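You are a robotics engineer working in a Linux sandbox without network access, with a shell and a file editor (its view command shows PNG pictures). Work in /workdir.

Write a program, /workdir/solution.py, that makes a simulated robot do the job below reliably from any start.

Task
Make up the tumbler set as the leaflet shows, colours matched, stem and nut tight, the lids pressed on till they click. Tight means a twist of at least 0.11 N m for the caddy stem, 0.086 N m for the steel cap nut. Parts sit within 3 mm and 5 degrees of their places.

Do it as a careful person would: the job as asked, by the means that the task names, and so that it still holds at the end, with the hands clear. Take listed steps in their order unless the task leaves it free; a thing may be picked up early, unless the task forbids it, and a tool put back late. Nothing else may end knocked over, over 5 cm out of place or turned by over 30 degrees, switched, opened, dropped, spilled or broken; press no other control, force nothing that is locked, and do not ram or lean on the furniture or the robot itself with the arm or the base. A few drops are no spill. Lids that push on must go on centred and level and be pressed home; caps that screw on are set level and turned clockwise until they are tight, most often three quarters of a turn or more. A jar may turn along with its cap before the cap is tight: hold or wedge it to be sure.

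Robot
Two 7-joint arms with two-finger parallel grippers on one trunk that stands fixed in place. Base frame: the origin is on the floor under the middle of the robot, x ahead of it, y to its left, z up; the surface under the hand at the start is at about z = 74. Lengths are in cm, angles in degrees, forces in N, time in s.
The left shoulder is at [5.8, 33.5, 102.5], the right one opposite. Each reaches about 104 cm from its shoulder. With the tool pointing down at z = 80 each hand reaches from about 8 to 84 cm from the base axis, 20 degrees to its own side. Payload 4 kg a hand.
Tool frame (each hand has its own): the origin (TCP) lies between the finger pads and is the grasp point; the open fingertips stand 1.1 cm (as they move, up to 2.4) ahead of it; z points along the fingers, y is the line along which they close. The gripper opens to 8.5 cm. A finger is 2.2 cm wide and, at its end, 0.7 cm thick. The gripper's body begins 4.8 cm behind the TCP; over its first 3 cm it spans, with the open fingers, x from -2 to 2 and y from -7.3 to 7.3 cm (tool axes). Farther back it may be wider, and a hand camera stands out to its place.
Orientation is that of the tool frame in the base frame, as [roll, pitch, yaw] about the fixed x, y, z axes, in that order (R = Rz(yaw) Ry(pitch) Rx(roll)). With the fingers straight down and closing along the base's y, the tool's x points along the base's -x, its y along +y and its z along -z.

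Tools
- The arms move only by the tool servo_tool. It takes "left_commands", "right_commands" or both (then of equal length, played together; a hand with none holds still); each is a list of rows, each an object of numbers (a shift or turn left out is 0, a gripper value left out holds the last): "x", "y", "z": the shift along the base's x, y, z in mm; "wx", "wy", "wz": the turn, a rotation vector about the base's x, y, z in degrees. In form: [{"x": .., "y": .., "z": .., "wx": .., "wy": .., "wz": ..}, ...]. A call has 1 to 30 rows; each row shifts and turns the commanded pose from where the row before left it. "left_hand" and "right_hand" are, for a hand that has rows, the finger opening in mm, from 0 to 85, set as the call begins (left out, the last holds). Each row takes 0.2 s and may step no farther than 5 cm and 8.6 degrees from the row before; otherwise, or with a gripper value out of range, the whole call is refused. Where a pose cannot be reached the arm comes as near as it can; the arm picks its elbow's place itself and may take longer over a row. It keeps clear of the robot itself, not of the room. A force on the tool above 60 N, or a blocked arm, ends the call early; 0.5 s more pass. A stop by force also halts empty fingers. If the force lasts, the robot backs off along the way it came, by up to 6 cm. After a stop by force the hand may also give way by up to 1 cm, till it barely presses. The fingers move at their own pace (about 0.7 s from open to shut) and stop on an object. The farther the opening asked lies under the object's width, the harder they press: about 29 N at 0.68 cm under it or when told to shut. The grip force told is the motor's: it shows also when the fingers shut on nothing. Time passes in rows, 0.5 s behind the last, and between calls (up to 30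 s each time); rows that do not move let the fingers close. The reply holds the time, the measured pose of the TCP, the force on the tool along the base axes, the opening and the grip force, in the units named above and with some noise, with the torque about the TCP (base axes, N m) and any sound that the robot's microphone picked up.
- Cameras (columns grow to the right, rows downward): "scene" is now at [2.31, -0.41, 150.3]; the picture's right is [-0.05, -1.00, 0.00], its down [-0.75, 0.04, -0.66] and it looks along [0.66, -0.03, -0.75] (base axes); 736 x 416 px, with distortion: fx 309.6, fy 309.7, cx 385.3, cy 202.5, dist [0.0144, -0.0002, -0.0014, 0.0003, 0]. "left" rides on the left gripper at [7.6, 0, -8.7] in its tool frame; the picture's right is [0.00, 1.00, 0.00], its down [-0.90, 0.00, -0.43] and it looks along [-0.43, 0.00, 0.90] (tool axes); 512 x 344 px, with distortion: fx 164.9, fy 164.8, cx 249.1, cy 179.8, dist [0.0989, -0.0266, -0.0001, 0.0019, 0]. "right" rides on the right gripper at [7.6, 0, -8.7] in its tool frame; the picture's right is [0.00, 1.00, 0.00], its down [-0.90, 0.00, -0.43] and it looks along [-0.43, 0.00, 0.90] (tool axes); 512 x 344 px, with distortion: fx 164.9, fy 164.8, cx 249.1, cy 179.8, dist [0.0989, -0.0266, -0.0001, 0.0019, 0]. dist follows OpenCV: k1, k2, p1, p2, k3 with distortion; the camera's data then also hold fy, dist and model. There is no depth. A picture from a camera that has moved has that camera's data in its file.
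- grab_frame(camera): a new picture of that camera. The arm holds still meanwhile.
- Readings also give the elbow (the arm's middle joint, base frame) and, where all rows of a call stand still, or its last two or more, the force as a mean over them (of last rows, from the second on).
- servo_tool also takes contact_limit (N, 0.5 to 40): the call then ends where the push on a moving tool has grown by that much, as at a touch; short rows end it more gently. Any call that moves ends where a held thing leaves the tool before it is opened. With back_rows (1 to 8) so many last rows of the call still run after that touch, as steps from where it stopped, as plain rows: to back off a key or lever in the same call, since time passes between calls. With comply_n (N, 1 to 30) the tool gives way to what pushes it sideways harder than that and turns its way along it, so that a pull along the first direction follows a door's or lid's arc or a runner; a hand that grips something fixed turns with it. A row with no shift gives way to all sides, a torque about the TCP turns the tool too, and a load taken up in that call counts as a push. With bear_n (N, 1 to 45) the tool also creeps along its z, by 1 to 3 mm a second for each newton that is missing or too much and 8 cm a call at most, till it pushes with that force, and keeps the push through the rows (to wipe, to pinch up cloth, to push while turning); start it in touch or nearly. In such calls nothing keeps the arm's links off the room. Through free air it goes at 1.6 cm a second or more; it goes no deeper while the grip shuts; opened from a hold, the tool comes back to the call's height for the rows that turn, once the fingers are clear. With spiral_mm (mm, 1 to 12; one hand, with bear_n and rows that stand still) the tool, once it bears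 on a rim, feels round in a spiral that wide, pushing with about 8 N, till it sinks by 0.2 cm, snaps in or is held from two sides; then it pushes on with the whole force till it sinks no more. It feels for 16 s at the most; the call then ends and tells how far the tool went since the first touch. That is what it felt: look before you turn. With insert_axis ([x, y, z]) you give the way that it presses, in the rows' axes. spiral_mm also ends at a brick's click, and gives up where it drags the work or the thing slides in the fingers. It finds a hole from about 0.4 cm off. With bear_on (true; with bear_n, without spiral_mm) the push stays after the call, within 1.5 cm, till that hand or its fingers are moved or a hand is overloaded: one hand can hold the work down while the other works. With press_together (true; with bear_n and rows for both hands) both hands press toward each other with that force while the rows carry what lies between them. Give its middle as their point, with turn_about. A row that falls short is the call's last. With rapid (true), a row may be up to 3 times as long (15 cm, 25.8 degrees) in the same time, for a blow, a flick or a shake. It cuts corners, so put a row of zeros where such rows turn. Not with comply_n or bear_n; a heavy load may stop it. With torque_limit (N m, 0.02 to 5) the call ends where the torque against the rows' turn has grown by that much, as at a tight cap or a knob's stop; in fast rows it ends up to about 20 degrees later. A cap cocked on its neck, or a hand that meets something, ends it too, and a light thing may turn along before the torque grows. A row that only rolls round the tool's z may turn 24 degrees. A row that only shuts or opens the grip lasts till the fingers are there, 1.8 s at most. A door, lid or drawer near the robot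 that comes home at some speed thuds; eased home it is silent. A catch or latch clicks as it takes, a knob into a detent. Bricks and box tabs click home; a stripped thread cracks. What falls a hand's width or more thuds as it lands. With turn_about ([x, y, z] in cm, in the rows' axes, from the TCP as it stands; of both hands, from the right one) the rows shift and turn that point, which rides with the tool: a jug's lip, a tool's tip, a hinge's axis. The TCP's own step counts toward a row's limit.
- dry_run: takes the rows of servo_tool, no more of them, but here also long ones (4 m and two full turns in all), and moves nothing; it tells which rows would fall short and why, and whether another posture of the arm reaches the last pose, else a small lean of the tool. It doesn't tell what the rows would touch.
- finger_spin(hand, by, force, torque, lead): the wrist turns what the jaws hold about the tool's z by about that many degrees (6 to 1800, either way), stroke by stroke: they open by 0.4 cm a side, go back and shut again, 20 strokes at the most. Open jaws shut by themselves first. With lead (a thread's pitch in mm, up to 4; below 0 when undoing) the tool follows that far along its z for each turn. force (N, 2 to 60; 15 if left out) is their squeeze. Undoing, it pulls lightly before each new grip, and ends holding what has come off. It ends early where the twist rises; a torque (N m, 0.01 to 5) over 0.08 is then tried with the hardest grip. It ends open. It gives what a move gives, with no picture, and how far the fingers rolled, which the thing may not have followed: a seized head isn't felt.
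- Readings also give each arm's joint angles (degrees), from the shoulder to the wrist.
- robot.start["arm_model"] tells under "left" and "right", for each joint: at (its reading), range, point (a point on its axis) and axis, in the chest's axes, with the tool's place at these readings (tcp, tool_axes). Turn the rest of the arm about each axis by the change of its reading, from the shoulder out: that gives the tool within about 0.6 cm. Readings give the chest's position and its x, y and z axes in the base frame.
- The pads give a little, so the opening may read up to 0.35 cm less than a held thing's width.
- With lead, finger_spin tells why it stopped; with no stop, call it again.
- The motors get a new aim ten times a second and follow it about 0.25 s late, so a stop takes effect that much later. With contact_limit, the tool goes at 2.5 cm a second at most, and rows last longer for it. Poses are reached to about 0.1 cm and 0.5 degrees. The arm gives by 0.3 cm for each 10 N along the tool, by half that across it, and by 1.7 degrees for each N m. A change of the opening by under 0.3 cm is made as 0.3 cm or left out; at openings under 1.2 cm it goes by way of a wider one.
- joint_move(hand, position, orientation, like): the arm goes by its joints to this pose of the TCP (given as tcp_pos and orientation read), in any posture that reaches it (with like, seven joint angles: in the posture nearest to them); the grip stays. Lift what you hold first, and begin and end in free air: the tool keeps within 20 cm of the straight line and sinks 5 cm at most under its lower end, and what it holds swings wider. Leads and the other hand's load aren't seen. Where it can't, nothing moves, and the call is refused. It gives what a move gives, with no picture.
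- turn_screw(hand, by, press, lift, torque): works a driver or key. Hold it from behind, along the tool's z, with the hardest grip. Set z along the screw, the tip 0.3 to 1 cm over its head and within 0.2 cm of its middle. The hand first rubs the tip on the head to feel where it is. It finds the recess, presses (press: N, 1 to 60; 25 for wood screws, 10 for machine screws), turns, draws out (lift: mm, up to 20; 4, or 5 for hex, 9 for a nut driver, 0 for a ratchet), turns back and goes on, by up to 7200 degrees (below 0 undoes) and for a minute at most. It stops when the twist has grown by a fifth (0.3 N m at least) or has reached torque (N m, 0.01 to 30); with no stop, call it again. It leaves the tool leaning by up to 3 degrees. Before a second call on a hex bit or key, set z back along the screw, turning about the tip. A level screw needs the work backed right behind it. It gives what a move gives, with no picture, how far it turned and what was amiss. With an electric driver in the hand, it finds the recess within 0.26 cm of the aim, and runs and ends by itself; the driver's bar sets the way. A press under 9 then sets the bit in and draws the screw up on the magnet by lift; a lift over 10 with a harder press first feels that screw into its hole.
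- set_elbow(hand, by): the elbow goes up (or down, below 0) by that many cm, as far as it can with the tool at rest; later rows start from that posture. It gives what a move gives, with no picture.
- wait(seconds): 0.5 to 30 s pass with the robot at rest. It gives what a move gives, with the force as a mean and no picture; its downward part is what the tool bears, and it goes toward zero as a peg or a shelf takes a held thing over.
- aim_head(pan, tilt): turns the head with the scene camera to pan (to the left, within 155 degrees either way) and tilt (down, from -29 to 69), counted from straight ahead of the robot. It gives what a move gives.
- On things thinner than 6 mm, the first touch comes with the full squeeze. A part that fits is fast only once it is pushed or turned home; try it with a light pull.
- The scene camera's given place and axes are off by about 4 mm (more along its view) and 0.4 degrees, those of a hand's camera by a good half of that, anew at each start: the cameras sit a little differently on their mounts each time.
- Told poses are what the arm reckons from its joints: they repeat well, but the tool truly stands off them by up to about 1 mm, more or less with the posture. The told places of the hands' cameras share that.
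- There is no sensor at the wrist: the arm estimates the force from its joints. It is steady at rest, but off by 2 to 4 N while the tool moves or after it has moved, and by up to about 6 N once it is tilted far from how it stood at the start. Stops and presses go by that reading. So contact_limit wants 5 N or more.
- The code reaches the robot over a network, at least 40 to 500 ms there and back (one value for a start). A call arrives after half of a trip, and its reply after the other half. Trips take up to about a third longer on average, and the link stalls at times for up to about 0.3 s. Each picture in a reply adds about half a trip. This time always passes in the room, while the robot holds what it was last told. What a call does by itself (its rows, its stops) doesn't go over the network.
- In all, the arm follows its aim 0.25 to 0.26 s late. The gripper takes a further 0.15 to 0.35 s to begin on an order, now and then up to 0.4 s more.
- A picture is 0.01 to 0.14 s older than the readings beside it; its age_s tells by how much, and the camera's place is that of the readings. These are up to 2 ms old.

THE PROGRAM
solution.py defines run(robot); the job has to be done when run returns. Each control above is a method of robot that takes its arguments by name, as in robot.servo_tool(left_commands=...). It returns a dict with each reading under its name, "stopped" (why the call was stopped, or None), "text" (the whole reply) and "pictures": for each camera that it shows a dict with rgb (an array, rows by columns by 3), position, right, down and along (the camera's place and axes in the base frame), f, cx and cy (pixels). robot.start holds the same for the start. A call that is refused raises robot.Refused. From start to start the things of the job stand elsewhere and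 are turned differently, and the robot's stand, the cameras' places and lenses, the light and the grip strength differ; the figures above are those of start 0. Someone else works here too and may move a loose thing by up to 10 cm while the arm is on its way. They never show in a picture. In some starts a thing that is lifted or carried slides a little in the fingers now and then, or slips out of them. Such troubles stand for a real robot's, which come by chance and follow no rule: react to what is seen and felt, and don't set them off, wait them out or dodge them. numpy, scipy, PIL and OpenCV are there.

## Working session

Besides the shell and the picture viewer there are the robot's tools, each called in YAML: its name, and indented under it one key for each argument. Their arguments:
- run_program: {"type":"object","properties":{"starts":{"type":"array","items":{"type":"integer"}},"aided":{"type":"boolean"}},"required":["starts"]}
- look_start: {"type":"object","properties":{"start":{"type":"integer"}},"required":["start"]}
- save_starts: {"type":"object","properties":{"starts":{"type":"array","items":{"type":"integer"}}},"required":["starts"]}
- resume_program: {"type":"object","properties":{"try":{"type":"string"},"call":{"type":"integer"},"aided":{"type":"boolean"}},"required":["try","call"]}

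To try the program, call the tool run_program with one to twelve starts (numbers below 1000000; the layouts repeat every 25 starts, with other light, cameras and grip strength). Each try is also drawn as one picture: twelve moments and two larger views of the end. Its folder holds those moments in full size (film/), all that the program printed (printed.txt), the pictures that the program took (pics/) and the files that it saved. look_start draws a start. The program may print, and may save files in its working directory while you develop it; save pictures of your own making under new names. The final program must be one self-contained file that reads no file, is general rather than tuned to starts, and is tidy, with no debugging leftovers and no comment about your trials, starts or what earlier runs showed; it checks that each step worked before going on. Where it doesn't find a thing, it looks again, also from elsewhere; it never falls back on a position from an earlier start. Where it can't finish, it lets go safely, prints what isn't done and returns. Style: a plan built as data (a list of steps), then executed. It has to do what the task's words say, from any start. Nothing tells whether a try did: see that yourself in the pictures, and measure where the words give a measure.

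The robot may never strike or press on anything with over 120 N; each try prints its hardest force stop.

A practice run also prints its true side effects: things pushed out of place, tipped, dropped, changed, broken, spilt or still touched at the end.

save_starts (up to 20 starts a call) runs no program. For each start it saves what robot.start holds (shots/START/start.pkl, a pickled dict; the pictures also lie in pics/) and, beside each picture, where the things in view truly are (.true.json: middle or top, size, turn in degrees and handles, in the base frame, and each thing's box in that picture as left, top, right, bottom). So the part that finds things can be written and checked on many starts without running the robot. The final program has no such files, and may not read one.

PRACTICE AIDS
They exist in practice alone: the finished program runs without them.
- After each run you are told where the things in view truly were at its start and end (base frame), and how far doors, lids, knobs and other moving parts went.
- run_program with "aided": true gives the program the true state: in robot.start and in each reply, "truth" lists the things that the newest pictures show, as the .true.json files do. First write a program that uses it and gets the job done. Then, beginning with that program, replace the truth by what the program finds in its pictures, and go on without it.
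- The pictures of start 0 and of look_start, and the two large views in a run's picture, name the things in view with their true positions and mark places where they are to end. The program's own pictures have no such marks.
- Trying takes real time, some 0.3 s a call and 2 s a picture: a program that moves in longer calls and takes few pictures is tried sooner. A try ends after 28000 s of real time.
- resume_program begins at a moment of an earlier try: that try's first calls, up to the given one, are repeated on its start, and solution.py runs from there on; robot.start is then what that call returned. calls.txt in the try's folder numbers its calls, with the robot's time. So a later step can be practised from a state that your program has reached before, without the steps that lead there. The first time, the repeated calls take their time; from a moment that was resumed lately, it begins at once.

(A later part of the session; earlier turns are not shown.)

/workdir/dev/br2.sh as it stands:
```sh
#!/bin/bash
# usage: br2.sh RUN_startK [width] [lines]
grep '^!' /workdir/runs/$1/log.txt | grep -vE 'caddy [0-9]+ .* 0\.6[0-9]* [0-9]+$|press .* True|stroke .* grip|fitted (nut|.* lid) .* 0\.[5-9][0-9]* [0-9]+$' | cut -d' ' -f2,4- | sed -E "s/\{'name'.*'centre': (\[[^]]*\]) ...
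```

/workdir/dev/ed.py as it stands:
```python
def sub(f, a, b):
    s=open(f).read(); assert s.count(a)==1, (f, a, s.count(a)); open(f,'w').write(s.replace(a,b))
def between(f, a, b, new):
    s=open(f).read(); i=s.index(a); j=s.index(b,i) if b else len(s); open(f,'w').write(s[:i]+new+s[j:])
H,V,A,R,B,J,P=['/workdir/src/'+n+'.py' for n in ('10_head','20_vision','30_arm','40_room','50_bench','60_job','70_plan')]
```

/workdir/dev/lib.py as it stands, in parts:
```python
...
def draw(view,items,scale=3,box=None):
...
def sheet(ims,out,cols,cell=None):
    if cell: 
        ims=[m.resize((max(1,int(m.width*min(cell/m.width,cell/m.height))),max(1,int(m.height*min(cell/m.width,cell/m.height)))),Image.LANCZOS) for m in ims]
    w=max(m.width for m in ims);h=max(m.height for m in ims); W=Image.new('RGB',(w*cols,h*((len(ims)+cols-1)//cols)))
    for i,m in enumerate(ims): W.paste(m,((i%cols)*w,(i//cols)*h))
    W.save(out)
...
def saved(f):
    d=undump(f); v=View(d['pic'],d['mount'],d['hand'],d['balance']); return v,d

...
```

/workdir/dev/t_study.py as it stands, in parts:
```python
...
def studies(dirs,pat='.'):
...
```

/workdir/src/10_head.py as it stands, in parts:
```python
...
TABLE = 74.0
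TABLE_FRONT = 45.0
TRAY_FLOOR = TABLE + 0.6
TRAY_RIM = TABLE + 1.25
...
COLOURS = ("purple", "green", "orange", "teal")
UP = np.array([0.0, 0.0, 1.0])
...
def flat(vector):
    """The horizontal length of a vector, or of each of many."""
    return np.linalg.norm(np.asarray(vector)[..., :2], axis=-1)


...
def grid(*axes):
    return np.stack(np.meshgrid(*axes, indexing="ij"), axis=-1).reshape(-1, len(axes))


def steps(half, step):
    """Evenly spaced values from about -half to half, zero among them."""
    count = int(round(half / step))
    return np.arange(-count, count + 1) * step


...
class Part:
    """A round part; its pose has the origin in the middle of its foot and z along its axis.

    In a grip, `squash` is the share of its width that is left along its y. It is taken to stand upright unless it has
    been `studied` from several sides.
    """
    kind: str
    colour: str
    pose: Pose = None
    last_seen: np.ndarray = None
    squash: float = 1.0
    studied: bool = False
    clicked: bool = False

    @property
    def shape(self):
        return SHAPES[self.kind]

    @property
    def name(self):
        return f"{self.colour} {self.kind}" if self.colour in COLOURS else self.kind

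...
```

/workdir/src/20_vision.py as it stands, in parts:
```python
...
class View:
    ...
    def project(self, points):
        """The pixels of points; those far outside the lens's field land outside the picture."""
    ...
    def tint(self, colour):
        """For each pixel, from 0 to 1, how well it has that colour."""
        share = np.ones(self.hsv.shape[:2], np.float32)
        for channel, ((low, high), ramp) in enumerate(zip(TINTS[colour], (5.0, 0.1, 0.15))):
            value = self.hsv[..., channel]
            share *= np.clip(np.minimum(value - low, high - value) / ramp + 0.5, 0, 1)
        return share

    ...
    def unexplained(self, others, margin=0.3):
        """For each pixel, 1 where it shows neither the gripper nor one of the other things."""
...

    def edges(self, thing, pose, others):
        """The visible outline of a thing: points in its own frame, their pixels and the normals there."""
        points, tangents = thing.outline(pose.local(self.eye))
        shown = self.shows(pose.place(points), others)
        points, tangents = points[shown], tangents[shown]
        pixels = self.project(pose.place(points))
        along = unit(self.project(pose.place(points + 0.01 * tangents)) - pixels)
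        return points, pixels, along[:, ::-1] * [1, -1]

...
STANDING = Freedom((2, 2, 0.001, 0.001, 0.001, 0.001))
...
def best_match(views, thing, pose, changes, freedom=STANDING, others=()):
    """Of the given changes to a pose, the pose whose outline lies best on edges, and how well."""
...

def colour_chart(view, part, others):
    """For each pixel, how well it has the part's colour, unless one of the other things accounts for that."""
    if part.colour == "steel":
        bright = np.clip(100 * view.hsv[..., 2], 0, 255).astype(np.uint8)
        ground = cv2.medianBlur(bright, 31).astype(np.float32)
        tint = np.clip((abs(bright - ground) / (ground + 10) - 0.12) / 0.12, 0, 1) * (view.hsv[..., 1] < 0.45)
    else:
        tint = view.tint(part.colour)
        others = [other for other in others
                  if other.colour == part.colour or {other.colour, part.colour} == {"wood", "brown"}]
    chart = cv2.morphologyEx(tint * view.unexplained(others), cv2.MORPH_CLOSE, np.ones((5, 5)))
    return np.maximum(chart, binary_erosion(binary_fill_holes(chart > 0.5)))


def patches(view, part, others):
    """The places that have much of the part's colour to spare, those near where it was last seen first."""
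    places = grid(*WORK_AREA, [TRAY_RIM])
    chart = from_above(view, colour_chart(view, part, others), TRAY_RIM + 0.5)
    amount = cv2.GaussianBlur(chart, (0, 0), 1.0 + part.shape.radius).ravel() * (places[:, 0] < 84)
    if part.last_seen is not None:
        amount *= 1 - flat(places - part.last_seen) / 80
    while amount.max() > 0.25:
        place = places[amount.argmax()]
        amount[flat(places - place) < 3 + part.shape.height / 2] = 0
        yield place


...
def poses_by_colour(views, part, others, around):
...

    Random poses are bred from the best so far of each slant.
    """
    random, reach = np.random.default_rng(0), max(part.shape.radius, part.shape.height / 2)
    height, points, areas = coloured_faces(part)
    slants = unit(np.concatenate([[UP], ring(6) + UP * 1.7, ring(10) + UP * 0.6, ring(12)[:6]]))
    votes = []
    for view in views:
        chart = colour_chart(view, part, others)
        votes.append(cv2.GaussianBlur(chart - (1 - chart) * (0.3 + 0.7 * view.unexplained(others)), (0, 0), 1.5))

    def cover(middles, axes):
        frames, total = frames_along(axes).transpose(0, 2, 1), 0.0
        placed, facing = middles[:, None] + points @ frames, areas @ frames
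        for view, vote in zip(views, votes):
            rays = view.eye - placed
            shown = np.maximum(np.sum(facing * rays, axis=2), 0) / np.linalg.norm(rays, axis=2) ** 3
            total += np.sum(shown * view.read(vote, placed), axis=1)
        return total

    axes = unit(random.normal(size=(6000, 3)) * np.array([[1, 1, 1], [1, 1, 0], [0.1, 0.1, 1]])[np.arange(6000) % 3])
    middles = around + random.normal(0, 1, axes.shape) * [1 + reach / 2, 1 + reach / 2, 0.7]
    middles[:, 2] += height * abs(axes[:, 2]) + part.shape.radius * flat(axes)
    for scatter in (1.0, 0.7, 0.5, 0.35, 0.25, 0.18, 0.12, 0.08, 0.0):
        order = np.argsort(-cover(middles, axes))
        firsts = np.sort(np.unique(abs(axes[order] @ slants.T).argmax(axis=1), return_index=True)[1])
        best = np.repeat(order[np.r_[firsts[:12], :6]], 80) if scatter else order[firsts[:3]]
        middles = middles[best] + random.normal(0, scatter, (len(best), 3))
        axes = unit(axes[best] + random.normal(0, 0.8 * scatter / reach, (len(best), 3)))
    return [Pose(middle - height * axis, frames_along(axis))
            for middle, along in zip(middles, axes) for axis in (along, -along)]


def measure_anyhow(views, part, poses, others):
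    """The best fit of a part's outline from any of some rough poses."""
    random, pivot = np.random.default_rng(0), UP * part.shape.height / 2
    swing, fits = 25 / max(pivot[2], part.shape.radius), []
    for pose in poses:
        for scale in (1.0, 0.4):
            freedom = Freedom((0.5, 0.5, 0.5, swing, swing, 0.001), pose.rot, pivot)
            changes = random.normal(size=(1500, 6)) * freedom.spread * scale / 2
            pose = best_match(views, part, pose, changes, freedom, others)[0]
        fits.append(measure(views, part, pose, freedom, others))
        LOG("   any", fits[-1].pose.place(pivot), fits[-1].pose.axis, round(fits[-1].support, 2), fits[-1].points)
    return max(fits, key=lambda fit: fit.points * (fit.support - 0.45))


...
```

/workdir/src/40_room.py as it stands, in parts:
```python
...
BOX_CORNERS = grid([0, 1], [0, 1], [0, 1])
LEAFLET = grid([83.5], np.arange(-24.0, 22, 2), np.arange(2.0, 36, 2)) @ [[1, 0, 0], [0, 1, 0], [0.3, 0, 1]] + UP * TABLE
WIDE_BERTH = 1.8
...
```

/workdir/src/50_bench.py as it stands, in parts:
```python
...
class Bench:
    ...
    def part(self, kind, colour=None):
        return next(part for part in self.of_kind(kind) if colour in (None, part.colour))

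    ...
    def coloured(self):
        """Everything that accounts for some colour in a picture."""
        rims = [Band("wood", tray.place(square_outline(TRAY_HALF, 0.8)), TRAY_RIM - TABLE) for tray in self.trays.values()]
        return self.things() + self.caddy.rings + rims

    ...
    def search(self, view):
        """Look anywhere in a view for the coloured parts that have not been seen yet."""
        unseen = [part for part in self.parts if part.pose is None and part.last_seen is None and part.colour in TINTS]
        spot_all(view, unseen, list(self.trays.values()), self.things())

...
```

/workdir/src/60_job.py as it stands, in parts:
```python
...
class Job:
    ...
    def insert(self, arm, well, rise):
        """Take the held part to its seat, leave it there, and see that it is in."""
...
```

```bash
cd /workdir && cat dev/lib.py | head -70; for d in runs/037_start*; do echo $d; grep -E 'sight nut|grip nut|load nut|lower nut' $d/log.txt | cut -c1-140 | head -5; done | head -80
```

```text
import glob, json, pickle, sys, time
import numpy as np
from PIL import Image, ImageDraw
exec(''.join(open(f).read() for f in sorted(glob.glob('/workdir/src/[0-8]*.py'))),globals())
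def LOG(*a,low=False):
    if VERBOSE[0]: print(*a)
VERBOSE=[0]
np.set_printoptions(precision=2,suppress=True,linewidth=170)
def pic(f):
    if f.endswith('.pkl'): return pickle.load(open(f,'rb'))
    p=json.load(open(f[:-4]+'.json')); p['rgb']=np.array(Image.open(f).convert('RGB')); return p
NOM=Pose(np.array([7.58,0,-8.7]),np.array([[0,1,0],[-0.9028,0,-0.43],[-0.43,0,0.9028]]).T)
def handview(f,mount=None,width=8.5):
    p=pic(f); v=View(p,mount); v.hand=(v.told@NOM.inverse(),width); return v
def truth(s):
    th={}
    for c in ['scene','left','right']:
        for t in json.load(open(f'/workdir/shots/{s%25}/pics/000_{c}.true.json'))['things']:
            th[(t['name'],tuple(t['centre']))]=t
    out={}
    for (n,c),t in th.items():
        w=n.split(); k={'tumbler caddy':'caddy','steel straw':'straw','round caddy grip':'grip'}.get(n) or w[0]+' '+w[-1]
        out.setdefault(k,[]).append(np.array([c[0],c[1],t['foot_top_z'][0],t['yaw']]))
    return out
def draw(view,items,scale=3,box=None):
    im=Image.fromarray(view.image.astype(np.uint8)); im=im.resize((im.width*scale,im.height*scale),Image.BICUBIC); d=ImageDraw.Draw(im); allp=[]
    for thing,pose,others in items:
        _,px,_=view.edges(thing,pose,others); allp.append(px)
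        for u,v in (px+.5)*scale: d.rectangle([u-.5,v-.5,u+.5,v+.5],fill=(255,0,0))
    if box=='auto':
        a=np.concatenate(allp)
        if not len(a): return im
        box=np.r_[a.min(0)-12,a.max(0)+12]
    return im.crop(tuple(int(b*scale) for b in box)) if box is not None else im
def sheet(ims,out,cols,cell=None):
    if cell: 
        ims=[m.resize((max(1,int(m.width*min(cell/m.width,cell/m.height))),max(1,int(m.height*min(cell/m.width,cell/m.height)))),Image.LANCZOS) for m in ims]
    w=max(m.width for m in ims);h=max(m.height for m in ims); W=Image.new('RGB',(w*cols,h*((len(ims)+cols-1)//cols)))
    for i,m in enumerate(ims): W.paste(m,((i%cols)*w,(i//cols)*h))
    W.save(out)
KINDS = ('Room','Hand','Job', 'Bench', 'Arm', 'Link', 'Chain', 'Pose', 'Part', 'Caddy', 'Stance', 'View')
class _U(pickle.Unpickler):
    def persistent_load(self, n): return None if n == 'robot' else globals()[n]
def undump(name): return _U(open(name,'rb')).load()
def saved(f):
    d=undump(f); v=View(d['pic'],d['mount'],d['hand'],d['balance']); return v,d

class _P(pickle.Pickler):
    def persistent_id(self, o):
        if isinstance(o, type) and globals().get(o.__name__) is o and o.__name__ in KINDS: return o.__name__
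def dump(o, name):
    with open(name, 'wb') as f: _P(f).dump(o)
runs/037_start10
  249 356 sight nut [ 0.29 -0.28  0.  ] 0.0 0.93
  254 364 grip nut right [ 52.29 -23.48  77.4  170.     0.     0.  ] 0 [0.  0.  2.8] 1.88 35.9
  255 364 load nut 0.89 27 [0.04 0.01 0.  ] 0.05
  259 373 load nut 0.92 26 [-0.    0.01  0.  ] 0.21
  262 378 lower nut -0.01
runs/037_start11
runs/037_start12
  293 459 sight nut [-0.2  0.2  0. ] 0.0 0.45
  298 467 grip nut right [ 74.6 -45.4  76.8  90.   -0.   -0. ] 0 [0.  0.  2.8] 1.91 29.7
! 299 467 load nut 0.22 27 [-0.01 -0.   -0.  ] 0.09
  303 480 load nut 0.56 27 [ 0.14 -0.01  0.09] 0.76
  305 484 lower nut 0.09
runs/037_start13
  233 346 sight nut [ 0.06 -0.04  0.  ] 0.0 0.97
  239 356 grip nut right [ 51.66 -35.64  77.4  170.     0.     0.  ] 0 [0.  0.  2.8] 1.96 43.9
  240 356 load nut 0.9 31 [ 0.    0.01 -0.  ] 0.02
  244 366 load nut 0.81 31 [-0.01  0.01 -0.  ] 0.2
  246 370 lower nut -0.01
runs/037_start14
  281 521 sight nut [ 0.06  0.05 -0.  ] 0.0 0.75
  287 532 grip nut right [  69.78  -39.74   77.63 -170.     30.      0.  ] 30 [0.56 0.   3.17] 1.96 43.8
  288 532 load nut 0.5 34 [-0.02  0.01  0.  ] 0.05
  294 550 load nut 0.76 34 [0.05 0.02 0.  ] 0.7
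  303 571 sight nut [0.04 0.03 0.  ] 0.0 0.57
runs/037_start15
  242 405 sight nut [ 0.11 -0.29  0.  ] 0.0 0.78
  247 413 grip nut right [ 65.71 -41.09  76.8   90.     0.     0.  ] 0 [0.  0.  2.8] 1.96 27.4
  248 413 load nut 0.53 32 [0.07 0.01 0.  ] 0.08
  252 424 load nut 0.57 30 [-0.01  0.    0.01] 0.37
  256 432 lower nut 0.01
runs/037_start16
  232 377 sight nut [ 0.22 -0.15 -0.  ] 0.0 0.8
  237 386 grip nut right [ 71.09 -36.55  77.63 180.    20.    -0.  ] 20 [0.36 0.   3.1 ] 1.99 26.6
  238 386 load nut 0.69 36 [ 0.05 -0.01 -0.  ] 0.04
  243 402 load nut 0.83 36 [ 0.01 -0.   -0.01] 0.4
  251 416 sight nut [0.47 0.04 0.  ] 0.0 0.47
runs/037_start17
  235 342 sight nut [ 0.23 -0.05 -0.  ] 0.0 0.88
  241 351 grip nut right [  69.12  -26.97   77.63 -170.     20.     -0.  ] 20 [0.36 0.   3.1 ] 1.88 32.4
  242 351 load nut 0.79 28 [ 0.01 -0.01  0.  ] 0.03
  246 364 load nut 0.79 28 [ 0.01 -0.01  0.  ] 0.57
  254 378 sight nut [-0.   -0.09  0.  ] 0.0 0.68
runs/037_start3
  234 382 sight nut [ 0.23 -0.42  0.  ] 0.0 0.78
  238 389 grip nut right [  51.83  -33.22   77.4  -180.      0.     -0.  ] 0 [0.  0.  2.8] 2.01 30.0
  239 389 load nut 0.47 34 [ 0.05 -0.01 -0.  ] 0.08
  243 400 load nut 0.74 34 [-0.03 -0.03 -0.01] 0.31
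  247 407 lower nut -0.01
runs/037_start4
  236 389 sight nut [ 0.38 -0.15  0.  ] 0.0 0.78
  242 399 grip nut right [ 65.18 -36.15  77.4   80.     0.    -0.  ] 0 [0.  0.  2.8] 1.97 28.7
  243 399 load nut 0.78 32 [ 0.09  0.01 -0.  ] 0.13
  247 412 load nut 0.77 31 [-0.01  0.02  0.01] 0.13
! 251 419 lower nut 0.44
runs/037_start7
  232 369 sight nut [ 0.33 -0.15 -0.  ] 0.0 0.88
  237 377 grip nut right [ 71.61 -41.62  77.63 170.    20.     0.  ] 20 [0.36 0.   3.1 ] 2.01 29.6
  238 377 load nut 0.81 37 [ 0.06 -0.   -0.  ] 0.04
  244 395 load nut 0.68 37 [ 0.02  0.01 -0.  ] 0.13
  252 410 sight nut [-0.4  0.   0. ] 0.0 0.4
runs/037_start9
  238 390 sight nut [ 0.14 -0.01 -0.  ] 0.0 0.88
  244 399 grip nut right [ 69.42 -31.21  77.63 180.    20.     0.  ] 20 [0.36 0.   3.1 ] 1.96 26.4
  245 399 load nut 0.73 33 [-0.08  0.   -0.  ] 0.11
  256 429 sight nut [ 0.37 -0.29  0.  ] 0.0 0.78
  261 437 grip nut right [  68.05  -28.02   77.63 -170.     20.     -0.  ] 20 [0.36 0.   3.1 ] 2.0 26.5
```

```bash
cd /workdir && cat > dev/t_nut.py <<'EOF'
import sys,re; sys.path.insert(0,'/workdir/dev')
from lib import *
import lib; lib.KINDS+=('Band',)
ims=[]
for d in sorted(glob.glob('/workdir/runs/037_start*')):
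    ns=[int(re.search(r'(\d+) \d+ load nut',l)[1]) for l in open(d+'/log.txt') if 'load nut' in l][:2]
    for n in ns:
        v,s=saved(f'{d}/v{n:03d}.pkl'); p=s['load']; c=v.project(p.middle)
        im=draw(v,[(p,p.pose,[])],4,(c[0]-24,c[1]-24,c[0]+24,c[1]+24)); ImageDraw.Draw(im).text((2,2),f'{d[-2:]}:{n}',fill=(255,255,0)); ims.append(im)
sheet(ims,'/tmp/a.png',6)
EOF
OMP_NUM_THREADS=1 python dev/t_nut.py
```

```text
(no output)
```

View /tmp/a.png

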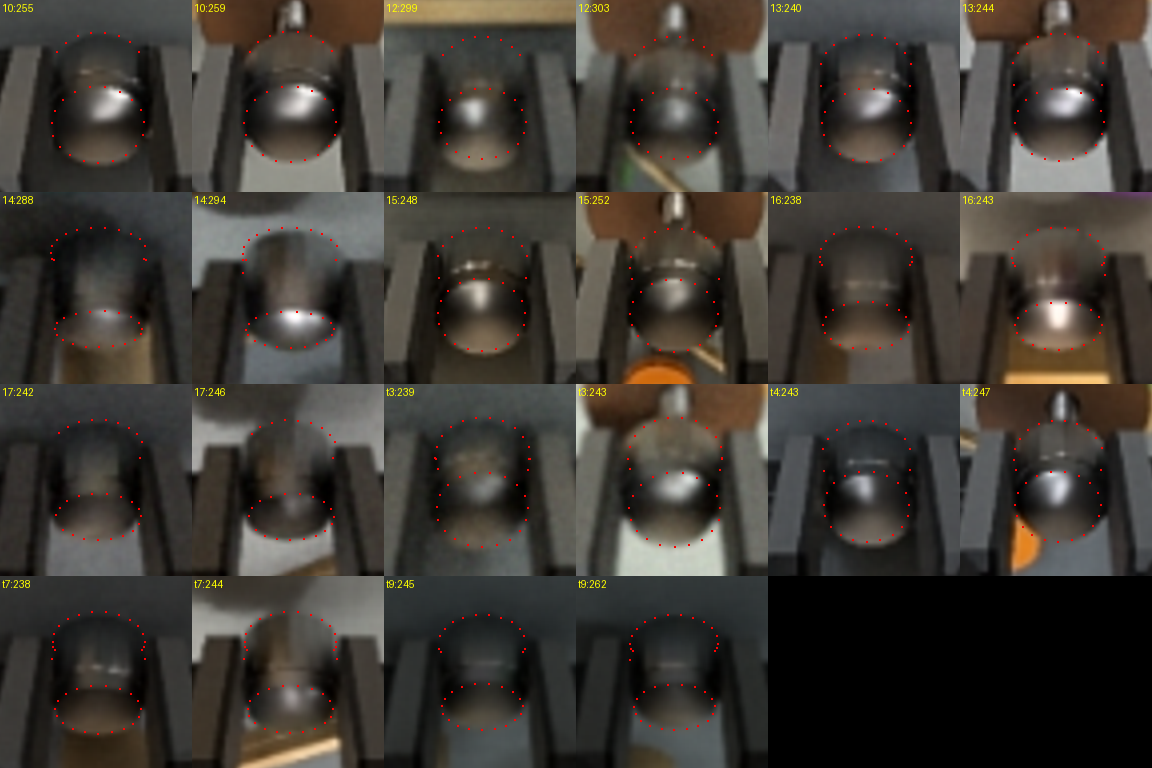

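```bash
cd /workdir && bash dev/br2.sh 037_start12 150 30; echo; bash dev/br2.sh 037_start14 150 40; ls runs/037_start12 runs/037_start12/film | head -40
```

```text
221 lower grip 2.63
226 lower grip 2.72
230 lower grip 2.75
234 lower grip 2.73
239 lower grip 2.75
243 lower grip 2.78
249 lower grip 2.59
253 lower grip 2.7
258 put down grip [56. -18.68 74.6 ] 0 [56.01 -18.54 77.16 100. 1.6 0. ]
262 PRINT slide the grip on: the grip does not go in
280 lower grip 2.57
299 load nut 0.22 27 [-0.01 -0. -0. ] 0.09
308 fitted nut [-0.17 -0.21 0. ] 0.0 0.25 40
308 PRINT set the cap nut on: the nut is not in its seat
318 study nut [58.09 -0.77 92.9 ] [59.71 -1.12 98.28] [0.87 -0.01 -0.49] 0.5 119 3
332 study nut [84. -20.4 75.25] [86.78 -15.72 75.16] [0.96 -0.24 0.16] 0.63 84 3
344 study nut [86.78 -15.72 75.25] [84.75 -12.7 77.28] [-0.11 -0.33 0.94] 0.68 130 3
344 PRINT set the cap nut on: neither hand can take the nut
347 PRINT Not done: set the cap nut on; screw the cap nut tight; put the far left boot in; put the far right boot in; put the near right boot in; put 

46 PRINT find the kit and draw the caddy near: the caddy's rings are not where they were seen
294 put down nut [52. 1.05 74. ] 0 [51.49 0.09 77.04 -120. 29.5 0. ]
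315 lower nut 0.41
321 lower nut 0.41
325 lower nut 0.41
330 lower nut 0.42
334 lower nut 0.43
340 lower nut 0.41
345 lower nut 0.43
349 lower nut 0.43
353 put down nut [52. 1.12 74. ] 0 [51.92 1.15 76.8 100. -0.41 0. ]
357 PRINT set the cap nut on: the nut does not go in
361 sight nut [-0.6 0.2 0. ] 0.0 0.25
367 load nut 0.31 26 [0.05 -0. -0. ] 0.1
371 far 0.75 24 [-0.19 0.01 0.77] 16.04
378 fitted nut [0. -0.11 0.02] 0.0 0.4 40
378 PRINT set the cap nut on: the nut is not in its seat
389 study nut [58.02 -10.6 92.9 ] [58. -10.96 94.16] [0.03 0.25 0.97] 0.51 118 3
399 study nut [84. -3.2 75.25] [85.85 -6.11 81.74] [0.49 -0.14 -0.86] 0.51 74 2
406 study nut [84. 2.8 75.25] [84.86 2.7 74.98] [-0.04 -0.98 0.17] 0.46 84 2
425 study nut [76. -30.8 75.25] [75.37 -29.06 74.64] [-0.48 -0.68 -0.55] 0.59 39 3
425 PRINT set the cap nut on: neither hand can take the nut
428 PRINT Not done: set the cap nut on; screw the cap nut tight; put the far left boot in; put the far right boot in; put the near right boot in; put 
runs/037_start12:
calls.txt
ck_00.pkl
ck_01.pkl
ck_02.pkl
ck_03.pkl
ck_04.pkl
ck_26.pkl
film
film.png
log.txt
pics
printed.txt
solution.py
v008.pkl
v011.pkl
v014.pkl
v017.pkl
v020.pkl
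v024.pkl
v031.pkl
v035.pkl
v039.pkl
v042.pkl
v045.pkl
v049.pkl
v054.pkl
v060.pkl
v064.pkl
v069.pkl
v073.pkl
v079.pkl
v081.pkl
v083.pkl
v090.pkl
v097.pkl
v099.pkl
v101.pkl
v108.pkl
v116.pkl
```

```bash
cd /workdir && grep -hE 'stroke (stem|nut)' runs/037_start*/log.txt | grep -E 'caddy|grip$' | awk '{print $(NF-2),$(NF-1),$NF}' | tr '\n' ';'; echo; grep -h 'fitted nut' runs/037_start*/log.txt | cut -c1-90 | tail -22; bash dev/br2.sh 037_start11 150 30
```

```text
stem 1490 grip;stem 1553 grip;nut 2222 grip;nut 2253 grip;stem 1457 grip;stem 1489 grip;stem 1506 grip;stem 1553 grip;nut 2222 grip;nut 2269 grip;stem 1474 grip;stem 1521 grip;stem 1474 grip;stem 1506 grip;nut 2190 grip;nut 2222 grip;stem 1458 grip;stem 1489 grip;nut 2174 grip;nut 2190 grip;stem 1473 grip;stem 1521 grip;nut 2189 grip;nut 2236 grip;stem 1474 grip;stem 1505 grip;nut 2221 grip;nut 2253 grip;stem 1489 grip;stem 1537 grip;nut 2206 grip;nut 2239 grip;nut 2254 grip;nut 2270 grip;stem 1474 grip;stem 1505 grip;nut 2174 grip;nut 2205 grip;stem 1490 grip;stem 1538 grip;nut 2189 grip;nut 2221 grip;
  265 381 fitted nut [ 0.08  0.   -0.02] 0.0 0.62 40
  458 639 fitted nut [-0.    0.02  0.03] 0.0 0.85 27
! 308 487 fitted nut [-0.17 -0.21  0.  ] 0.0 0.25 40
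! 249 373 fitted nut [ 0.08 -0.05 -0.03] 0.1 0.46 41
  447 644 fitted nut [ 0.04 -0.03  0.03] 0.0 0.74 27
! 378 700 fitted nut [ 0.   -0.11  0.02] 0.0 0.4 40
  259 435 fitted nut [ 0.12 -0.02  0.03] 0.1 0.71 41
  452 734 fitted nut [0.06 0.02 0.03] 0.0 0.85 27
  267 443 fitted nut [-0.01 -0.09  0.  ] 0.1 0.57 40
  450 721 fitted nut [-0.01 -0.06  0.02] 0.0 0.81 27
  270 402 fitted nut [ 0.08 -0.02 -0.01] 0.0 0.68 40
  460 658 fitted nut [-0.03 -0.06  0.02] 0.0 0.74 27
  250 410 fitted nut [-0.01 -0.05 -0.03] 0.0 0.65 40
  440 696 fitted nut [-0.12 -0.06  0.03] 0.0 0.67 27
! 282 460 fitted nut [ 0.14 -0.31  0.09] 0.0 0.6 40
! 474 752 fitted nut [0.18 0.11 0.02] 0.0 0.33 27
! 503 785 fitted nut [ 0.01 -0.33  0.06] 0.0 0.7 27
  268 435 fitted nut [ 0.13 -0.01  0.01] 0.0 0.55 40
  452 707 fitted nut [-0.19 -0.07  0.04] 0.0 0.85 27
  305 520 fitted nut [ 0.15 -0.18  0.02] 0.0 0.57 40
  496 810 fitted nut [ 0.13 -0.21  0.04] 0.0 0.89 27
61 PRINT set the stem on its stud: the stem slipped out of the fingers
72 study stem [58.1 -0.1 76.1] [58.14 -0.41 84.95] [-0.06 -0.07 1. ] 0.26 441 3
90 study stem [58.4 -10.4 75.25] [43.31 -12.69 90.02] [-0.03 0.59 0.81] 0.21 285 3
104 study stem [44. 20. 75.25] [43.68 19.81 84.58] [0.01 0.01 1. ] 0.2 488 3
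118 study stem [44. 48.4 75.25] [43.53 47.81 84.16] [-0.03 -0.02 1. ] 0.16 488 3
132 study stem [64.8 -16.4 75.25] [45.64 -16.52 81.64] [0.23 -0.13 0.96] 0.31 364 3
144 study stem [54.8 9.2 75.25] [41.41 10.12 88.26] [-0.08 0.88 0.47] 0.24 357 3
144 PRINT set the stem on its stud: the stem is not to be found
154 study stem [58.1 -0.1 76.1] [58.15 -0.59 84.96] [-0.07 -0.03 1. ] 0.29 441 3
170 study stem [58.4 -10.4 75.25] [58.69 -10.11 83.43] [0.02 0.02 1. ] 0.29 486 3
185 study stem [44. 20.4 75.25] [43.54 19.99 84.32] [-0.02 -0.01 1. ] 0.25 487 3
199 study stem [44. 48. 75.25] [43.53 47.56 84.26] [-0.03 -0.03 1. ] 0.16 488 3
215 study stem [54.8 9.2 75.25] [41.44 11.05 88.11] [-0.11 0.73 0.68] 0.21 334 3
215 PRINT set the stem on its stud: the stem is not to be found
225 study stem [58.1 -0.1 76.1] [58.22 -0.57 85.02] [-0.07 -0.05 1. ] 0.27 441 3
241 study stem [58.4 -10.4 75.25] [58.68 -9.92 83.55] [0.03 0.03 1. ] 0.31 486 3
256 study stem [44. 20. 75.25] [43.67 19.77 84.61] [0.01 0.01 1. ] 0.19 488 3
270 study stem [44. 48.4 75.25] [43.58 47.87 84.36] [-0.03 -0.02 1. ] 0.16 488 3
284 study stem [64.8 -16.4 75.25] [58.27 -11.2 76.56] [-0.11 -0.98 -0.15] 0.69 467 3
296 study stem [58.27 -11.2 75.25] [58. -11.48 83.85] [-0.06 -0.11 0.99] 0.23 486 3
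309 study stem [54.8 9.2 75.25] [41.61 8. 87.12] [-0.07 0.91 0.41] 0.22 388 3
309 PRINT set the stem on its stud: the stem is not to be found
319 study stem [58.1 -0.1 76.1] [57.71 -0.52 85.63] [0.02 -0.05 1. ] 0.27 485 3
334 study stem [58.4 -10.4 75.25] [58.69 -9.98 83.42] [0.03 0.04 1. ] 0.3 486 3
347 study stem [44. 19.6 75.25] [43.79 19.6 84.75] [0.02 0.02 1. ] 0.21 487 3
361 study stem [44. 48.4 75.25] [43.51 47.89 84.21] [-0.03 -0.04 1. ] 0.17 488 3
376 study stem [64.8 -16.4 75.25] [45.26 -12.83 80.1 ] [-0.19 0.54 -0.82] 0.18 277 3
390 study stem [54.8 9.2 75.25] [41.45 10.91 87.8 ] [-0.11 0.72 0.68] 0.24 340 3
390 PRINT set the stem on its stud: the stem is not to be found
401 study stem [58.1 -0.1 76.1] [43.77 3.02 83.96] [-0. 0.39 -0.92] 0.25 400 3
```

```bash
cd /workdir && cat > dev/t_stem.py <<'EOF'
import sys; sys.path.insert(0,'/workdir/dev')
from t_study import *
ims=[]
for name,views,b,p,place,tr in studies(['runs/037_start11'],':(90|296) '):
    for v in views:
        ch=colour_chart(v,p,b.coloured()); im=Image.fromarray(v.image.astype(np.uint8)); ims.append(im)
    for v in views:
        ch=colour_chart(v,p,b.coloured()); ims.append(Image.fromarray((np.dstack([ch,v.tint('wood'),1-v.unexplained([o for o in b.coloured() if o.colour in('wood','brown')])*1.0])*[255,128,255]).astype(np.uint8)))
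    break
sheet(ims,'/tmp/a.png',3,cell=420)
EOF
OMP_NUM_THREADS=1 python dev/t_stem.py
```

```text
(no output)
```

View /tmp/a.png

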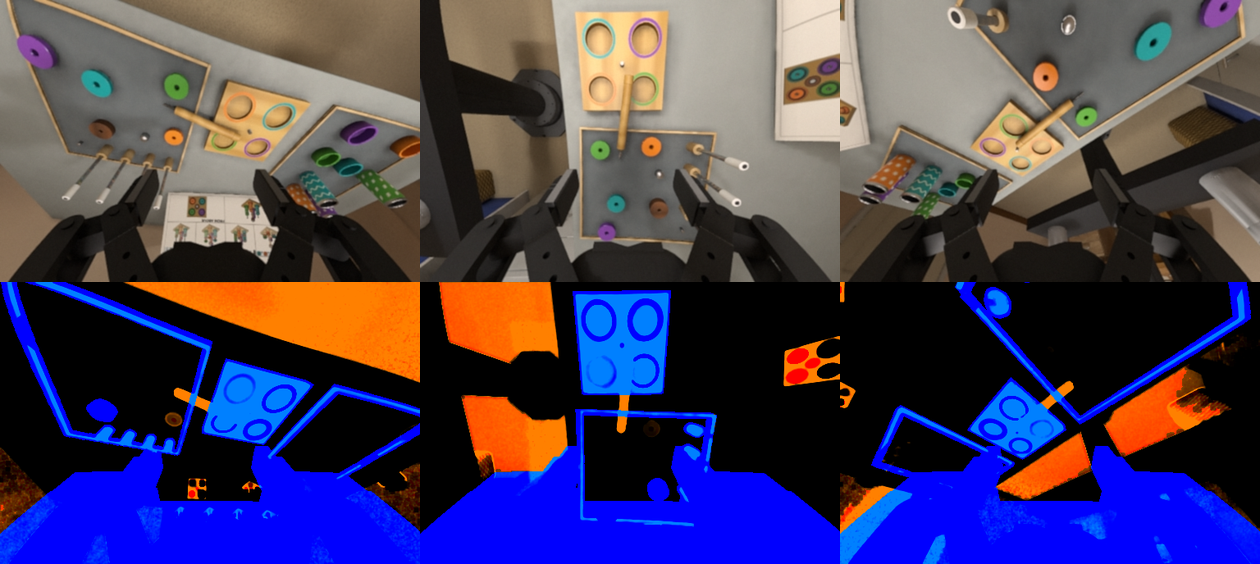

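```bash
cd /workdir && cp -r src dev/src_038 && grep -E 'fitted stem|load grip|far |caddy ' runs/037_start12/log.txt | awk '{n=($1=="!")?$2:$1} n>195 && n<285' | cut -c1-100 | head -24; grep -E 'SPIRAL grip|lower grip' runs/038_start12/log.txt | cut -c1-120
```

```text
  197 303 caddy 1 [-0.02  0.01 -0.  ] 2.9 1.0 161
  202 309 fitted stem [ 0.03 -0.02  0.02] 0.2 0.84 147
  213 328 load grip 0.58 67 [-0.01 -0.02  0.  ] 0.15
  217 340 load grip 0.65 69 [ 0.07 -0.01 -0.04] 0.17
  217 340   far 0.78 67 [ 0.05 -0.01 -0.03] 1.91
  217 340 caddy 1 [ 0.01 -0.    0.  ] 2.9 1.0 166
  217 340 fitted stem [-0.09  0.1  -0.  ] 0.3 0.92 108
  223 348 load grip 0.72 69 [ 0.02 -0.   -0.02] 0.39
  223 348   far 0.76 68 [ 0.01  0.   -0.02] 1.42
  223 348 caddy 1 [-0.   -0.01  0.  ] 2.9 1.0 165
  223 348 fitted stem [-0.07  0.08 -0.01] 0.3 0.92 108
  228 355 load grip 0.81 68 [ 0.   -0.   -0.01] 0.24
  228 355   far 0.76 67 [-0.01 -0.    0.  ] 0.84
  228 355 caddy 1 [ 0.01 -0.    0.  ] 2.9 0.99 165
  228 355 fitted stem [-0.06  0.07 -0.01] 0.4 0.94 108
  232 360 load grip 0.79 68 [-0. -0.  0.] 0.43
  232 360   far 0.79 68 [-0.02  0.    0.02] 0.86
  232 360 caddy 1 [-0.02 -0.    0.  ] 2.9 0.99 166
  232 360 fitted stem [-0.04  0.06 -0.01] 0.4 0.95 109
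  236 365 load grip 0.79 68 [-0.01  0.    0.01] 0.41
  236 365   far 0.79 67 [-0.03  0.    0.02] 0.65
  236 365 caddy 1 [0.03 0.01 0.  ] 2.9 0.99 165
  236 365 fitted stem [ 0.02 -0.02 -0.  ] 0.4 0.95 102
  241 372 load grip 0.72 68 [-0.   -0.    0.01] 0.12
! 222 355 SPIRAL grip (0.35, 0.1) short 2.78 -> -0.03 moved [-0.49 -0.04] 8 stopped in row 2 (right hand): it sank and b
! 229 371 SPIRAL grip (-0.5, 0) short 2.75 -> -0.09 moved [0.39 0.05] 8 stopped in row 2 (right hand): it sank and bears
! 236 383 SPIRAL grip (0, 0) short 2.55 -> -0.09 moved [-0.06 -0.  ] 4 stopped in row 2 (right hand): it sank and bears 
  245 396 lower grip -0.08
```

```bash
cd /workdir && for k in stem grip nut boot tumbler lid straw; do echo -n "$k: "; grep -hE "lower (.* )?$k " runs/03[457]_start*/log.txt | awk '{print $NF}' | sort -n | awk '{a[NR]=$1; if ($1>0.2||$1<-0.2) b=b" "$1} END{print NR, "median", a[int(NR/2)], "odd:", b}'; done; for k in stem grip nut boot tumbler lid straw; do echo -n "$k load support: "; grep -hE "load (.* )?$k " runs/037_start*/log.txt | sed -E "s/.*$k ([0-9.]+) ([0-9]+).*/\1/" | sort -n | awk '{a[NR]=$1} END{print NR, a[1],a[2],a[3],a[4],a[5],"p10",a[int(NR/10)], "median", a[int(NR/2)]}'; done; grep -h '^!.* far ' runs/03[57]_start*/log.txt | cut -c1-80 | wc -l
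```

```text
stem: 18 median 0.04 odd: 
grip: 27 median 0.01 odd:  2.57 2.59 2.63 2.7 2.72 2.73 2.75 2.75 2.78
nut: 35 median 0.09 odd:  0.4 0.41 0.41 0.41 0.41 0.41 0.41 0.41 0.41 0.41 0.42 0.43 0.43 0.43 0.43 0.43 0.44
boot: 91 median 0.05 odd:  0.42 0.45 0.53 0.55 0.56 0.57 0.59 0.6 0.6 0.61 0.65 0.69 0.69 0.69 0.7 0.71 0.71 0.72 0.74 0.77 0.77 0.79 0.8 0.8 0.81 0.89 0.92 0.92 0.92
tumbler: 78 median -0.02 odd:  0.23 0.38 0.47 0.71 0.77 0.97 1.1 1.16 1.32 1.43 1.58 1.63 1.67 1.75 1.83 1.85 1.98 2.08 2.18 2.19 2.36
lid: 68 median -0.0 odd:  0.38 0.4 0.41 0.41 0.42 0.47 0.55 0.65
straw: 66 median -0.05 odd:  9.75 9.79 9.98 9.98 10.0 10.01
stem load support: 23 0.8 0.8 0.84 0.88 0.89 p10 0.8 median 0.94
grip load support: 33 0.58 0.65 0.68 0.7 0.71 p10 0.68 median 0.8
nut load support: 52 0.22 0.22 0.31 0.37 0.41 p10 0.41 median 0.72
boot load support: 81 0.04 0.33 0.36 0.38 0.44 p10 0.51 median 0.67
tumbler load support: 105 0.33 0.52 0.54 0.61 0.62 p10 0.66 median 0.83
lid load support: 78 0.46 0.48 0.5 0.5 0.51 p10 0.51 median 0.76
straw load support: 77 0.43 0.52 0.57 0.57 0.6 p10 0.63 median 0.83
31
```

```bash
cd /workdir && for d in runs/03[78]_start*; do grep -B1 '^!.* far ' $d/log.txt | grep -v '^--' | paste - - | sed -E "s/^!? *([0-9]+) [0-9]+ load/${d: -2} \1/; s/\t! [0-9]+ [0-9]+ +/ | /; s/  +/ /g" ; done | cut -c1-130 | head -60
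```

```text
 462 1003 . servo l [41.93, 52.09, 103.86] F [1.6, -4.1, 1.1] w 8.52 0.1 | PRINT Not done: set the stem on its stud; screw the ste
 347 584 . servo r [41.95, -51.98, 103.91] F [1.4, 0.7, 0.5] w 8.47 0.0 | PRINT Not done: set the cap nut on; screw the cap nut ti
! 553 840 . servo l [75.85, 33.78, 92.1] F [0.1, -0.1, -2.0] w 1.29 2.3 stopped in row 4 (left hand): the held thing left the tool
14 371 nut 0.46 26 [ 0.05 -0.01 0.03] 0.18 | far 0.75 24 [-0.19 0.01 0.77] 16.04
 428 843 . servo r [41.94, -51.97, 104.0] F [-1.2, -1.0, -0.7] w 8.47 0.0 | PRINT Not done: set the cap nut on; screw the cap nut 
15 568 purple tumbler 0.64 90 [-0.35 0.04 0.07] 1.81 | far 0.9 83 [-0.72 -0. 0.1 ] 6.11
15 574 purple tumbler 0.54 90 [-0.18 0.03 0.02] 0.7 | far 0.8 79 [-0.74 -0.06 0.11] 7.03
! 592 997 fitted purple tumbler [-0. 0.26 -0.02] 0.3 0.4 89 | PRINT put the far left tumbler in: the purple tumbler is not in its 
! 750 1306 caddy 11 [ 0.01 -0.11 0. ] 3.4 0.56 468 | PRINT put the far left lid in: the caddy is not where it was
t3 715 orange tumbler 0.61 90 [-0.2 0.01 0.05] 0.88 | far 0.93 100 [-0.01 -0.01 -0.43] 0.97
! 654 1091 . servo r [52.24, 10.18, 93.72] F [0.1, -0.8, 0.0] w 0.0 16.4 stopped in row 5 (right hand): the held thing left the to
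t4 734 orange tumbler 0.62 95 [-0.08 0. 0.04] 0.16 | far 0.79 94 [-0.1 -0. 0.25] 3.84
t9 286 nut 0.41 27 [-0.04 -0. -0.02] 0.63 | far 0.58 36 [ 1.22 0. -0.8 ] 6.27
t9 296 nut 0.37 27 [-0.02 -0. -0.01] 0.18 | far 0.61 31 [ 0.68 0. -0.36] 0.2
t9 300 nut 0.44 27 [-0.04 -0. -0.02] 0.3 | far 0.71 31 [ 0.59 0.01 -0.23] 0.17
12 271 nut 0.41 27 [ 0.01 -0. 0.01] 0.37 | far 0.71 17 [ 0.28 -0. 0.69] 13.18
12 392 teal tumbler 0.52 89 [-0.18 0.01 -0.02] 1.04 | far 0.78 77 [-0.74 -0.05 0.34] 5.91
12 400 teal tumbler 0.38 82 [ 0.14 0.03 -0.1 ] 1.58 | far 0.67 78 [1.56 0.02 0.23] 9.7
12 406 teal tumbler 0.3 74 [-0.02 -0.03 0.04] 0.25 | far 0.69 70 [1.6 0.02 0.73] 9.85
12 409 teal tumbler 0.26 74 [-0.01 -0.03 0.05] 0.54 | far 0.58 72 [1.75 0.02 0.5 ] 7.83
```

```bash
cd /workdir && for k in stem grip nut boot tumbler lid straw; do echo -n "$k: "; grep -hE "lower (.* )?$k " runs/037_start*/log.txt | awk '{print $NF}' | sort -n | awk '{a[NR]=$1; if ($1>0.2||$1<-0.2) b=b" "$1} END{print NR, "median", a[int(NR/2)], "odd:", b}'; done; for d in runs/03[56]_start*; do grep -B1 -E '^! [0-9]+ [0-9]+ +far ' $d/log.txt | grep -v '^--' | paste - - | sed -E "s/^!? *([0-9]+) [0-9]+ load/${d: -2} \1/; s/\t! [0-9]+ [0-9]+ +/ | /; s/  +/ /g" ; done | cut -c1-110 | head -30; grep -hE "lower (.* )?(boot|lid|straw) " runs/037_start*/log.txt | grep -c .;  grep -E "^!.*lower (.* )?(lid|straw) " runs/037_start*/log.txt | cut -c10-80
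```

```text
stem: 11 median 0.01 odd: 
grip: 20 median 0.01 odd:  2.57 2.59 2.63 2.7 2.72 2.73 2.75 2.75 2.78
nut: 28 median 0.41 odd:  0.4 0.41 0.41 0.41 0.41 0.41 0.41 0.41 0.41 0.41 0.42 0.43 0.43 0.43 0.43 0.43 0.44
boot: 43 median 0.05 odd:  0.61 0.65 0.7 0.71 0.71 0.74 0.77
tumbler: 49 median -0.02 odd:  0.23 0.38 0.47 0.71 0.77 0.97 1.1 1.32 1.58 1.75 1.83 1.85 1.98 2.08 2.18 2.19 2.36
lid: 41 median -0.01 odd:  0.38 0.4 0.41 0.47 0.55
straw: 41 median -0.05 odd:  9.75 9.79 9.98 10.0 10.01
t0 269 nut 0.39 28 [ 0.03 -0. 0.03] 0.3 | far 0.85 27 [-0.51 0.01 0.09] 1.44
t3 527 green boot 0.24 128 [-0.03 -0.01 -0.01] 0.4 | far 0.44 103 [0.33 0.03 0.37] 15.02
t3 533 green boot 0.24 128 [-0.03 -0.01 -0.02] 0.23 | far 0.39 104 [0.35 0.02 0.35] 16.12
t3 539 green boot 0.2 126 [ 0.02 -0.01 -0.02] 0.38 | far 0.4 106 [0.34 0.01 0.35] 17.08
t1 119 purple boot 0.59 136 [ 0.05 -0.02 -0.02] 0.81 | far 0.75 133 [ 0.18 -0.01 -0.1 ] 4.1
t7 134 purple boot 0.42 122 [-0.03 0.01 0.01] 0.4 | far 0.86 143 [ 0.3 0.01 -0.46] 8.05
t7 405 purple tumbler 0.33 52 [ 0.13 -0. 0.01] 10.29 | far 0.88 56 [0.74 0.03 0.04] 3.55
t9 128 purple boot 0.0 0 [0. 0. 0.] 80.11 | far 0.75 4 [-0.63 0. -1.53] 64.12
t9 165 purple boot 0.42 129 [-0.02 -0.01 -0.01] 0.15 | far 0.69 114 [-0.2 -0. 0.77] 17.91
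t9 418 teal boot 0.58 122 [-0.04 -0.01 -0.02] 0.2 | far 0.77 134 [ 0.32 -0.04 -0.45] 1.56
125
start10/log.txt:! 847 1331 lower straw 9.79
start13/log.txt:! 830 1344 lower straw 9.98
start13/log.txt:! 834 1349 lower straw 10.01
start15/log.txt:! 795 1397 lower green lid 0.41
start3/log.txt:! 782 1368 lower purple lid 0.55
start3/log.txt:! 788 1377 lower purple lid 0.47
start9/log.txt:! 723 1270 lower purple lid 0.4
start9/log.txt:! 727 1276 lower purple lid 0.38
start9/log.txt:! 856 1510 lower straw 9.75
start9/log.txt:! 860 1516 lower straw 10.0
```

```bash
cd /workdir && cat > /tmp/p1.py <<'EOF'
import sys; sys.path.insert(0,'/workdir/dev')
from ed import *
# --- head
sub(H,'TABLE_FRONT = 45.0\n','TABLE_FRONT, LEAFLET_FRONT = 45.0, 83.5\n')
sub(H,'''    been `studied` from several sides.
    """''','''    been `studied` from several sides. On a thread, it has been `turned` by so many degrees.
    """''')
sub(H,'    clicked: bool = False\n','    turned: float = 0.0\n    clicked: bool = False\n')
sub(R,'LEAFLET = grid([83.5],','LEAFLET = grid([LEAFLET_FRONT],')
# --- vision
sub(V,'''    def edges(self, thing, pose, others):''','''    def on_table(self):
        """For each pixel, 1 where it looks at the table in front of the leaflet."""
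        along = np.arange(-70.0, 70, 2)
        border = np.concatenate([grid([TABLE_FRONT + 0.5], along, [TABLE]), grid([LEAFLET_FRONT], along[::-1], [TABLE])])
        return cv2.fillPoly(np.zeros(self.image.shape[:2], np.float32), [self.project(border).astype(np.int32)], 1.0)

    def edges(self, thing, pose, others):''')
between(V,'def colour_chart(','def patches(','''def colour_chart(view, part, others):
    """For each pixel, how well it has the part's colour, unless one of the other things accounts for that."""
    if part.colour == "steel":
        bright = np.clip(100 * view.hsv[..., 2], 0, 255).astype(np.uint8)
        ground = cv2.medianBlur(bright, 31).astype(np.float32)
        tint = np.clip((abs(bright - ground) / (ground + 10) - 0.12) / 0.12, 0, 1) * (view.hsv[..., 1] < 0.45)
    else:
        tint = view.tint(part.colour)
        others = [other for other in others
                  if other.colour == part.colour or {other.colour, part.colour} == {"wood", "brown"}]
    if part.colour not in COLOURS:
        tint = tint * view.on_table()
    chart = cv2.morphologyEx(tint * view.unexplained(others), cv2.MORPH_CLOSE, np.ones((5, 5)))
    return np.maximum(chart, binary_erosion(binary_fill_holes(chart > 0.5)))


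''')
sub(V,'.ravel() * (places[:, 0] < 84)','.ravel() * (places[:, 0] < LEAFLET_FRONT)')
sub(V,'''        chart = colour_chart(view, part, others)
        votes.append(cv2.GaussianBlur(chart - (1 - chart) * (0.3 + 0.7 * view.unexplained(others)), (0, 0), 1.5))
''','''        against = (1 - colour_chart(view, part, [])) * (0.3 + 0.7 * view.unexplained(others))
        votes.append(cv2.GaussianBlur(colour_chart(view, part, others) - against, (0, 0), 1.5))
''')
sub(V,'''    middles = around + random.normal(0, 1, axes.shape) * [1 + reach / 2, 1 + reach / 2, 0.7]
    middles[:, 2] += height * abs(axes[:, 2]) + part.shape.radius * flat(axes)
    for scatter in (1.0, 0.7, 0.5, 0.35, 0.25, 0.18, 0.12, 0.08, 0.0):
''','''    middles = around + random.normal(0, 1, axes.shape) * [1 + reach / 2, 1 + reach / 2, 0.7] + UP * depth(axes)[:, None]
    for scatter in (1.0, 0.7, 0.5, 0.35, 0.25, 0.18, 0.12, 0.08, 0.0):
        middles[:, 2] = np.clip(middles[:, 2], TABLE - 0.3 + depth(axes), around[2] + 3 + depth(axes))
''')
sub(V,'''    def cover(middles, axes):''','''    def depth(axes):
        return min(height, part.shape.height - height) * abs(axes[:, 2]) + min(part.shape.sections)[0] * flat(axes)

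    def cover(middles, axes):''')
sub(V,'''    for pose in poses:
        for scale in (1.0, 0.4):
''','''    for pose in poses:
        if pivot[2] > 4 * part.shape.radius:
            slides = grid(steps(0.3, 0.1), steps(0.3, 0.1), steps(pivot[2] * flat(pose.axis), 0.2), [0], [0], [0])
            pose = best_match(views, part, pose, slides, replace(STANDING, axes=pose.rot), others)[0]
        for scale in (1.0, 0.4):
''')
EOF
python /tmp/p1.py && OMP_NUM_THREADS=1 python dev/t_study.py ':(90|132|284|296|376) ' runs/037_start11 -v | cut -c1-110
```

```text
   any [58.55 -8.3  76.87] [0.1  0.99 0.13] 0.54 462
   any [ 58.25 -11.15  76.47] [-0.1  -0.99 -0.14] 0.58 467
   any [58.68 -8.36 77.16] [0.12 0.98 0.18] 0.59 459
   any [ 58.34 -11.19  76.64] [-0.12 -0.98 -0.18] 0.66 460
   any [58.1  -8.24 75.76] [ 0.03  1.   -0.04] 0.57 237
   any [57.98 -8.35 75.72] [ 0.01 -1.    0.06] 0.5 263
   any [58.73 -9.94 83.41] [0.02 0.03 1.  ] 0.27 486
37_start11:90 stem err None axis [-0.12 -0.98 -0.18] 101 None 0.66 460
   any [58.69 -8.38 77.27] [0.12 0.97 0.2 ] 0.59 477
   any [ 58.33 -11.21  76.7 ] [-0.12 -0.97 -0.2 ] 0.68 472
   any [58.7  -8.39 77.3 ] [0.12 0.97 0.2 ] 0.6 477
   any [ 58.3  -11.19  76.61] [-0.11 -0.98 -0.17] 0.69 467
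   any [58.62 -6.5  76.81] [0.09 0.99 0.07] 0.47 461
   any [58.05 -8.37 76.03] [-0.01 -1.    0.02] 0.5 270
   any [ 65.72 -17.01  83.79] [-0.02 -0.03  1.  ] 0.21 418
37_start11:132 stem err None axis [-0.11 -0.98 -0.17] 100 None 0.69 467
   any [58.59 -8.36 77.  ] [0.11 0.98 0.16] 0.63 463
   any [ 58.27 -11.2   76.56] [-0.11 -0.98 -0.15] 0.7 467
   any [58.7  -8.42 77.26] [0.13 0.97 0.2 ] 0.6 463
   any [ 58.31 -11.22  76.64] [-0.12 -0.98 -0.18] 0.65 465
   any [58.4  -9.76 76.78] [-0.1  -0.99 -0.12] 0.6 465
   any [58.1  -8.27 76.  ] [0.04 1.   0.02] 0.61 299
   any [ 64.75 -15.21  83.8 ] [-0.03 -0.    1.  ] 0.24 423
37_start11:284 stem err None axis [-0.11 -0.98 -0.15] 99 None 0.7 467
   any [58.6  -8.31 76.93] [0.1  0.98 0.15] 0.61 471
   any [ 58.3  -11.14  76.52] [-0.11 -0.98 -0.16] 0.71 473
   any [ 58.33 -11.17  76.58] [-0.12 -0.98 -0.18] 0.69 465
   any [58.66 -8.35 77.11] [0.11 0.98 0.18] 0.6 466
   any [58.6  -8.31 76.95] [0.1  0.98 0.15] 0.6 470
   any [58.57 -8.37 76.89] [-0.09 -0.99 -0.1 ] 0.51 483
   any [ 57.71 -11.76  83.48] [-0.08 -0.    1.  ] 0.23 488
37_start11:296 stem err None axis [-0.11 -0.98 -0.16] 99 None 0.71 473
   any [58.62 -8.38 77.06] [0.11 0.98 0.16] 0.64 463
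   any [ 58.3 -11.2  76.6] [-0.11 -0.98 -0.16] 0.73 462
   any [58.55 -8.55 78.09] [0.1  0.95 0.3 ] 0.42 486
   any [ 58.22 -11.25  76.91] [-0.09 -0.97 -0.24] 0.58 481
   any [58.21 -8.37 76.18] [-0.03 -1.    0.01] 0.56 327
   any [58.26 -8.08 76.28] [0.05 1.   0.02] 0.6 371
   any [ 64.44 -15.88  83.93] [-0.02 -0.1   1.  ] 0.19 431
37_start11:376 stem err None axis [-0.11 -0.98 -0.16] 99 None 0.73 462
```

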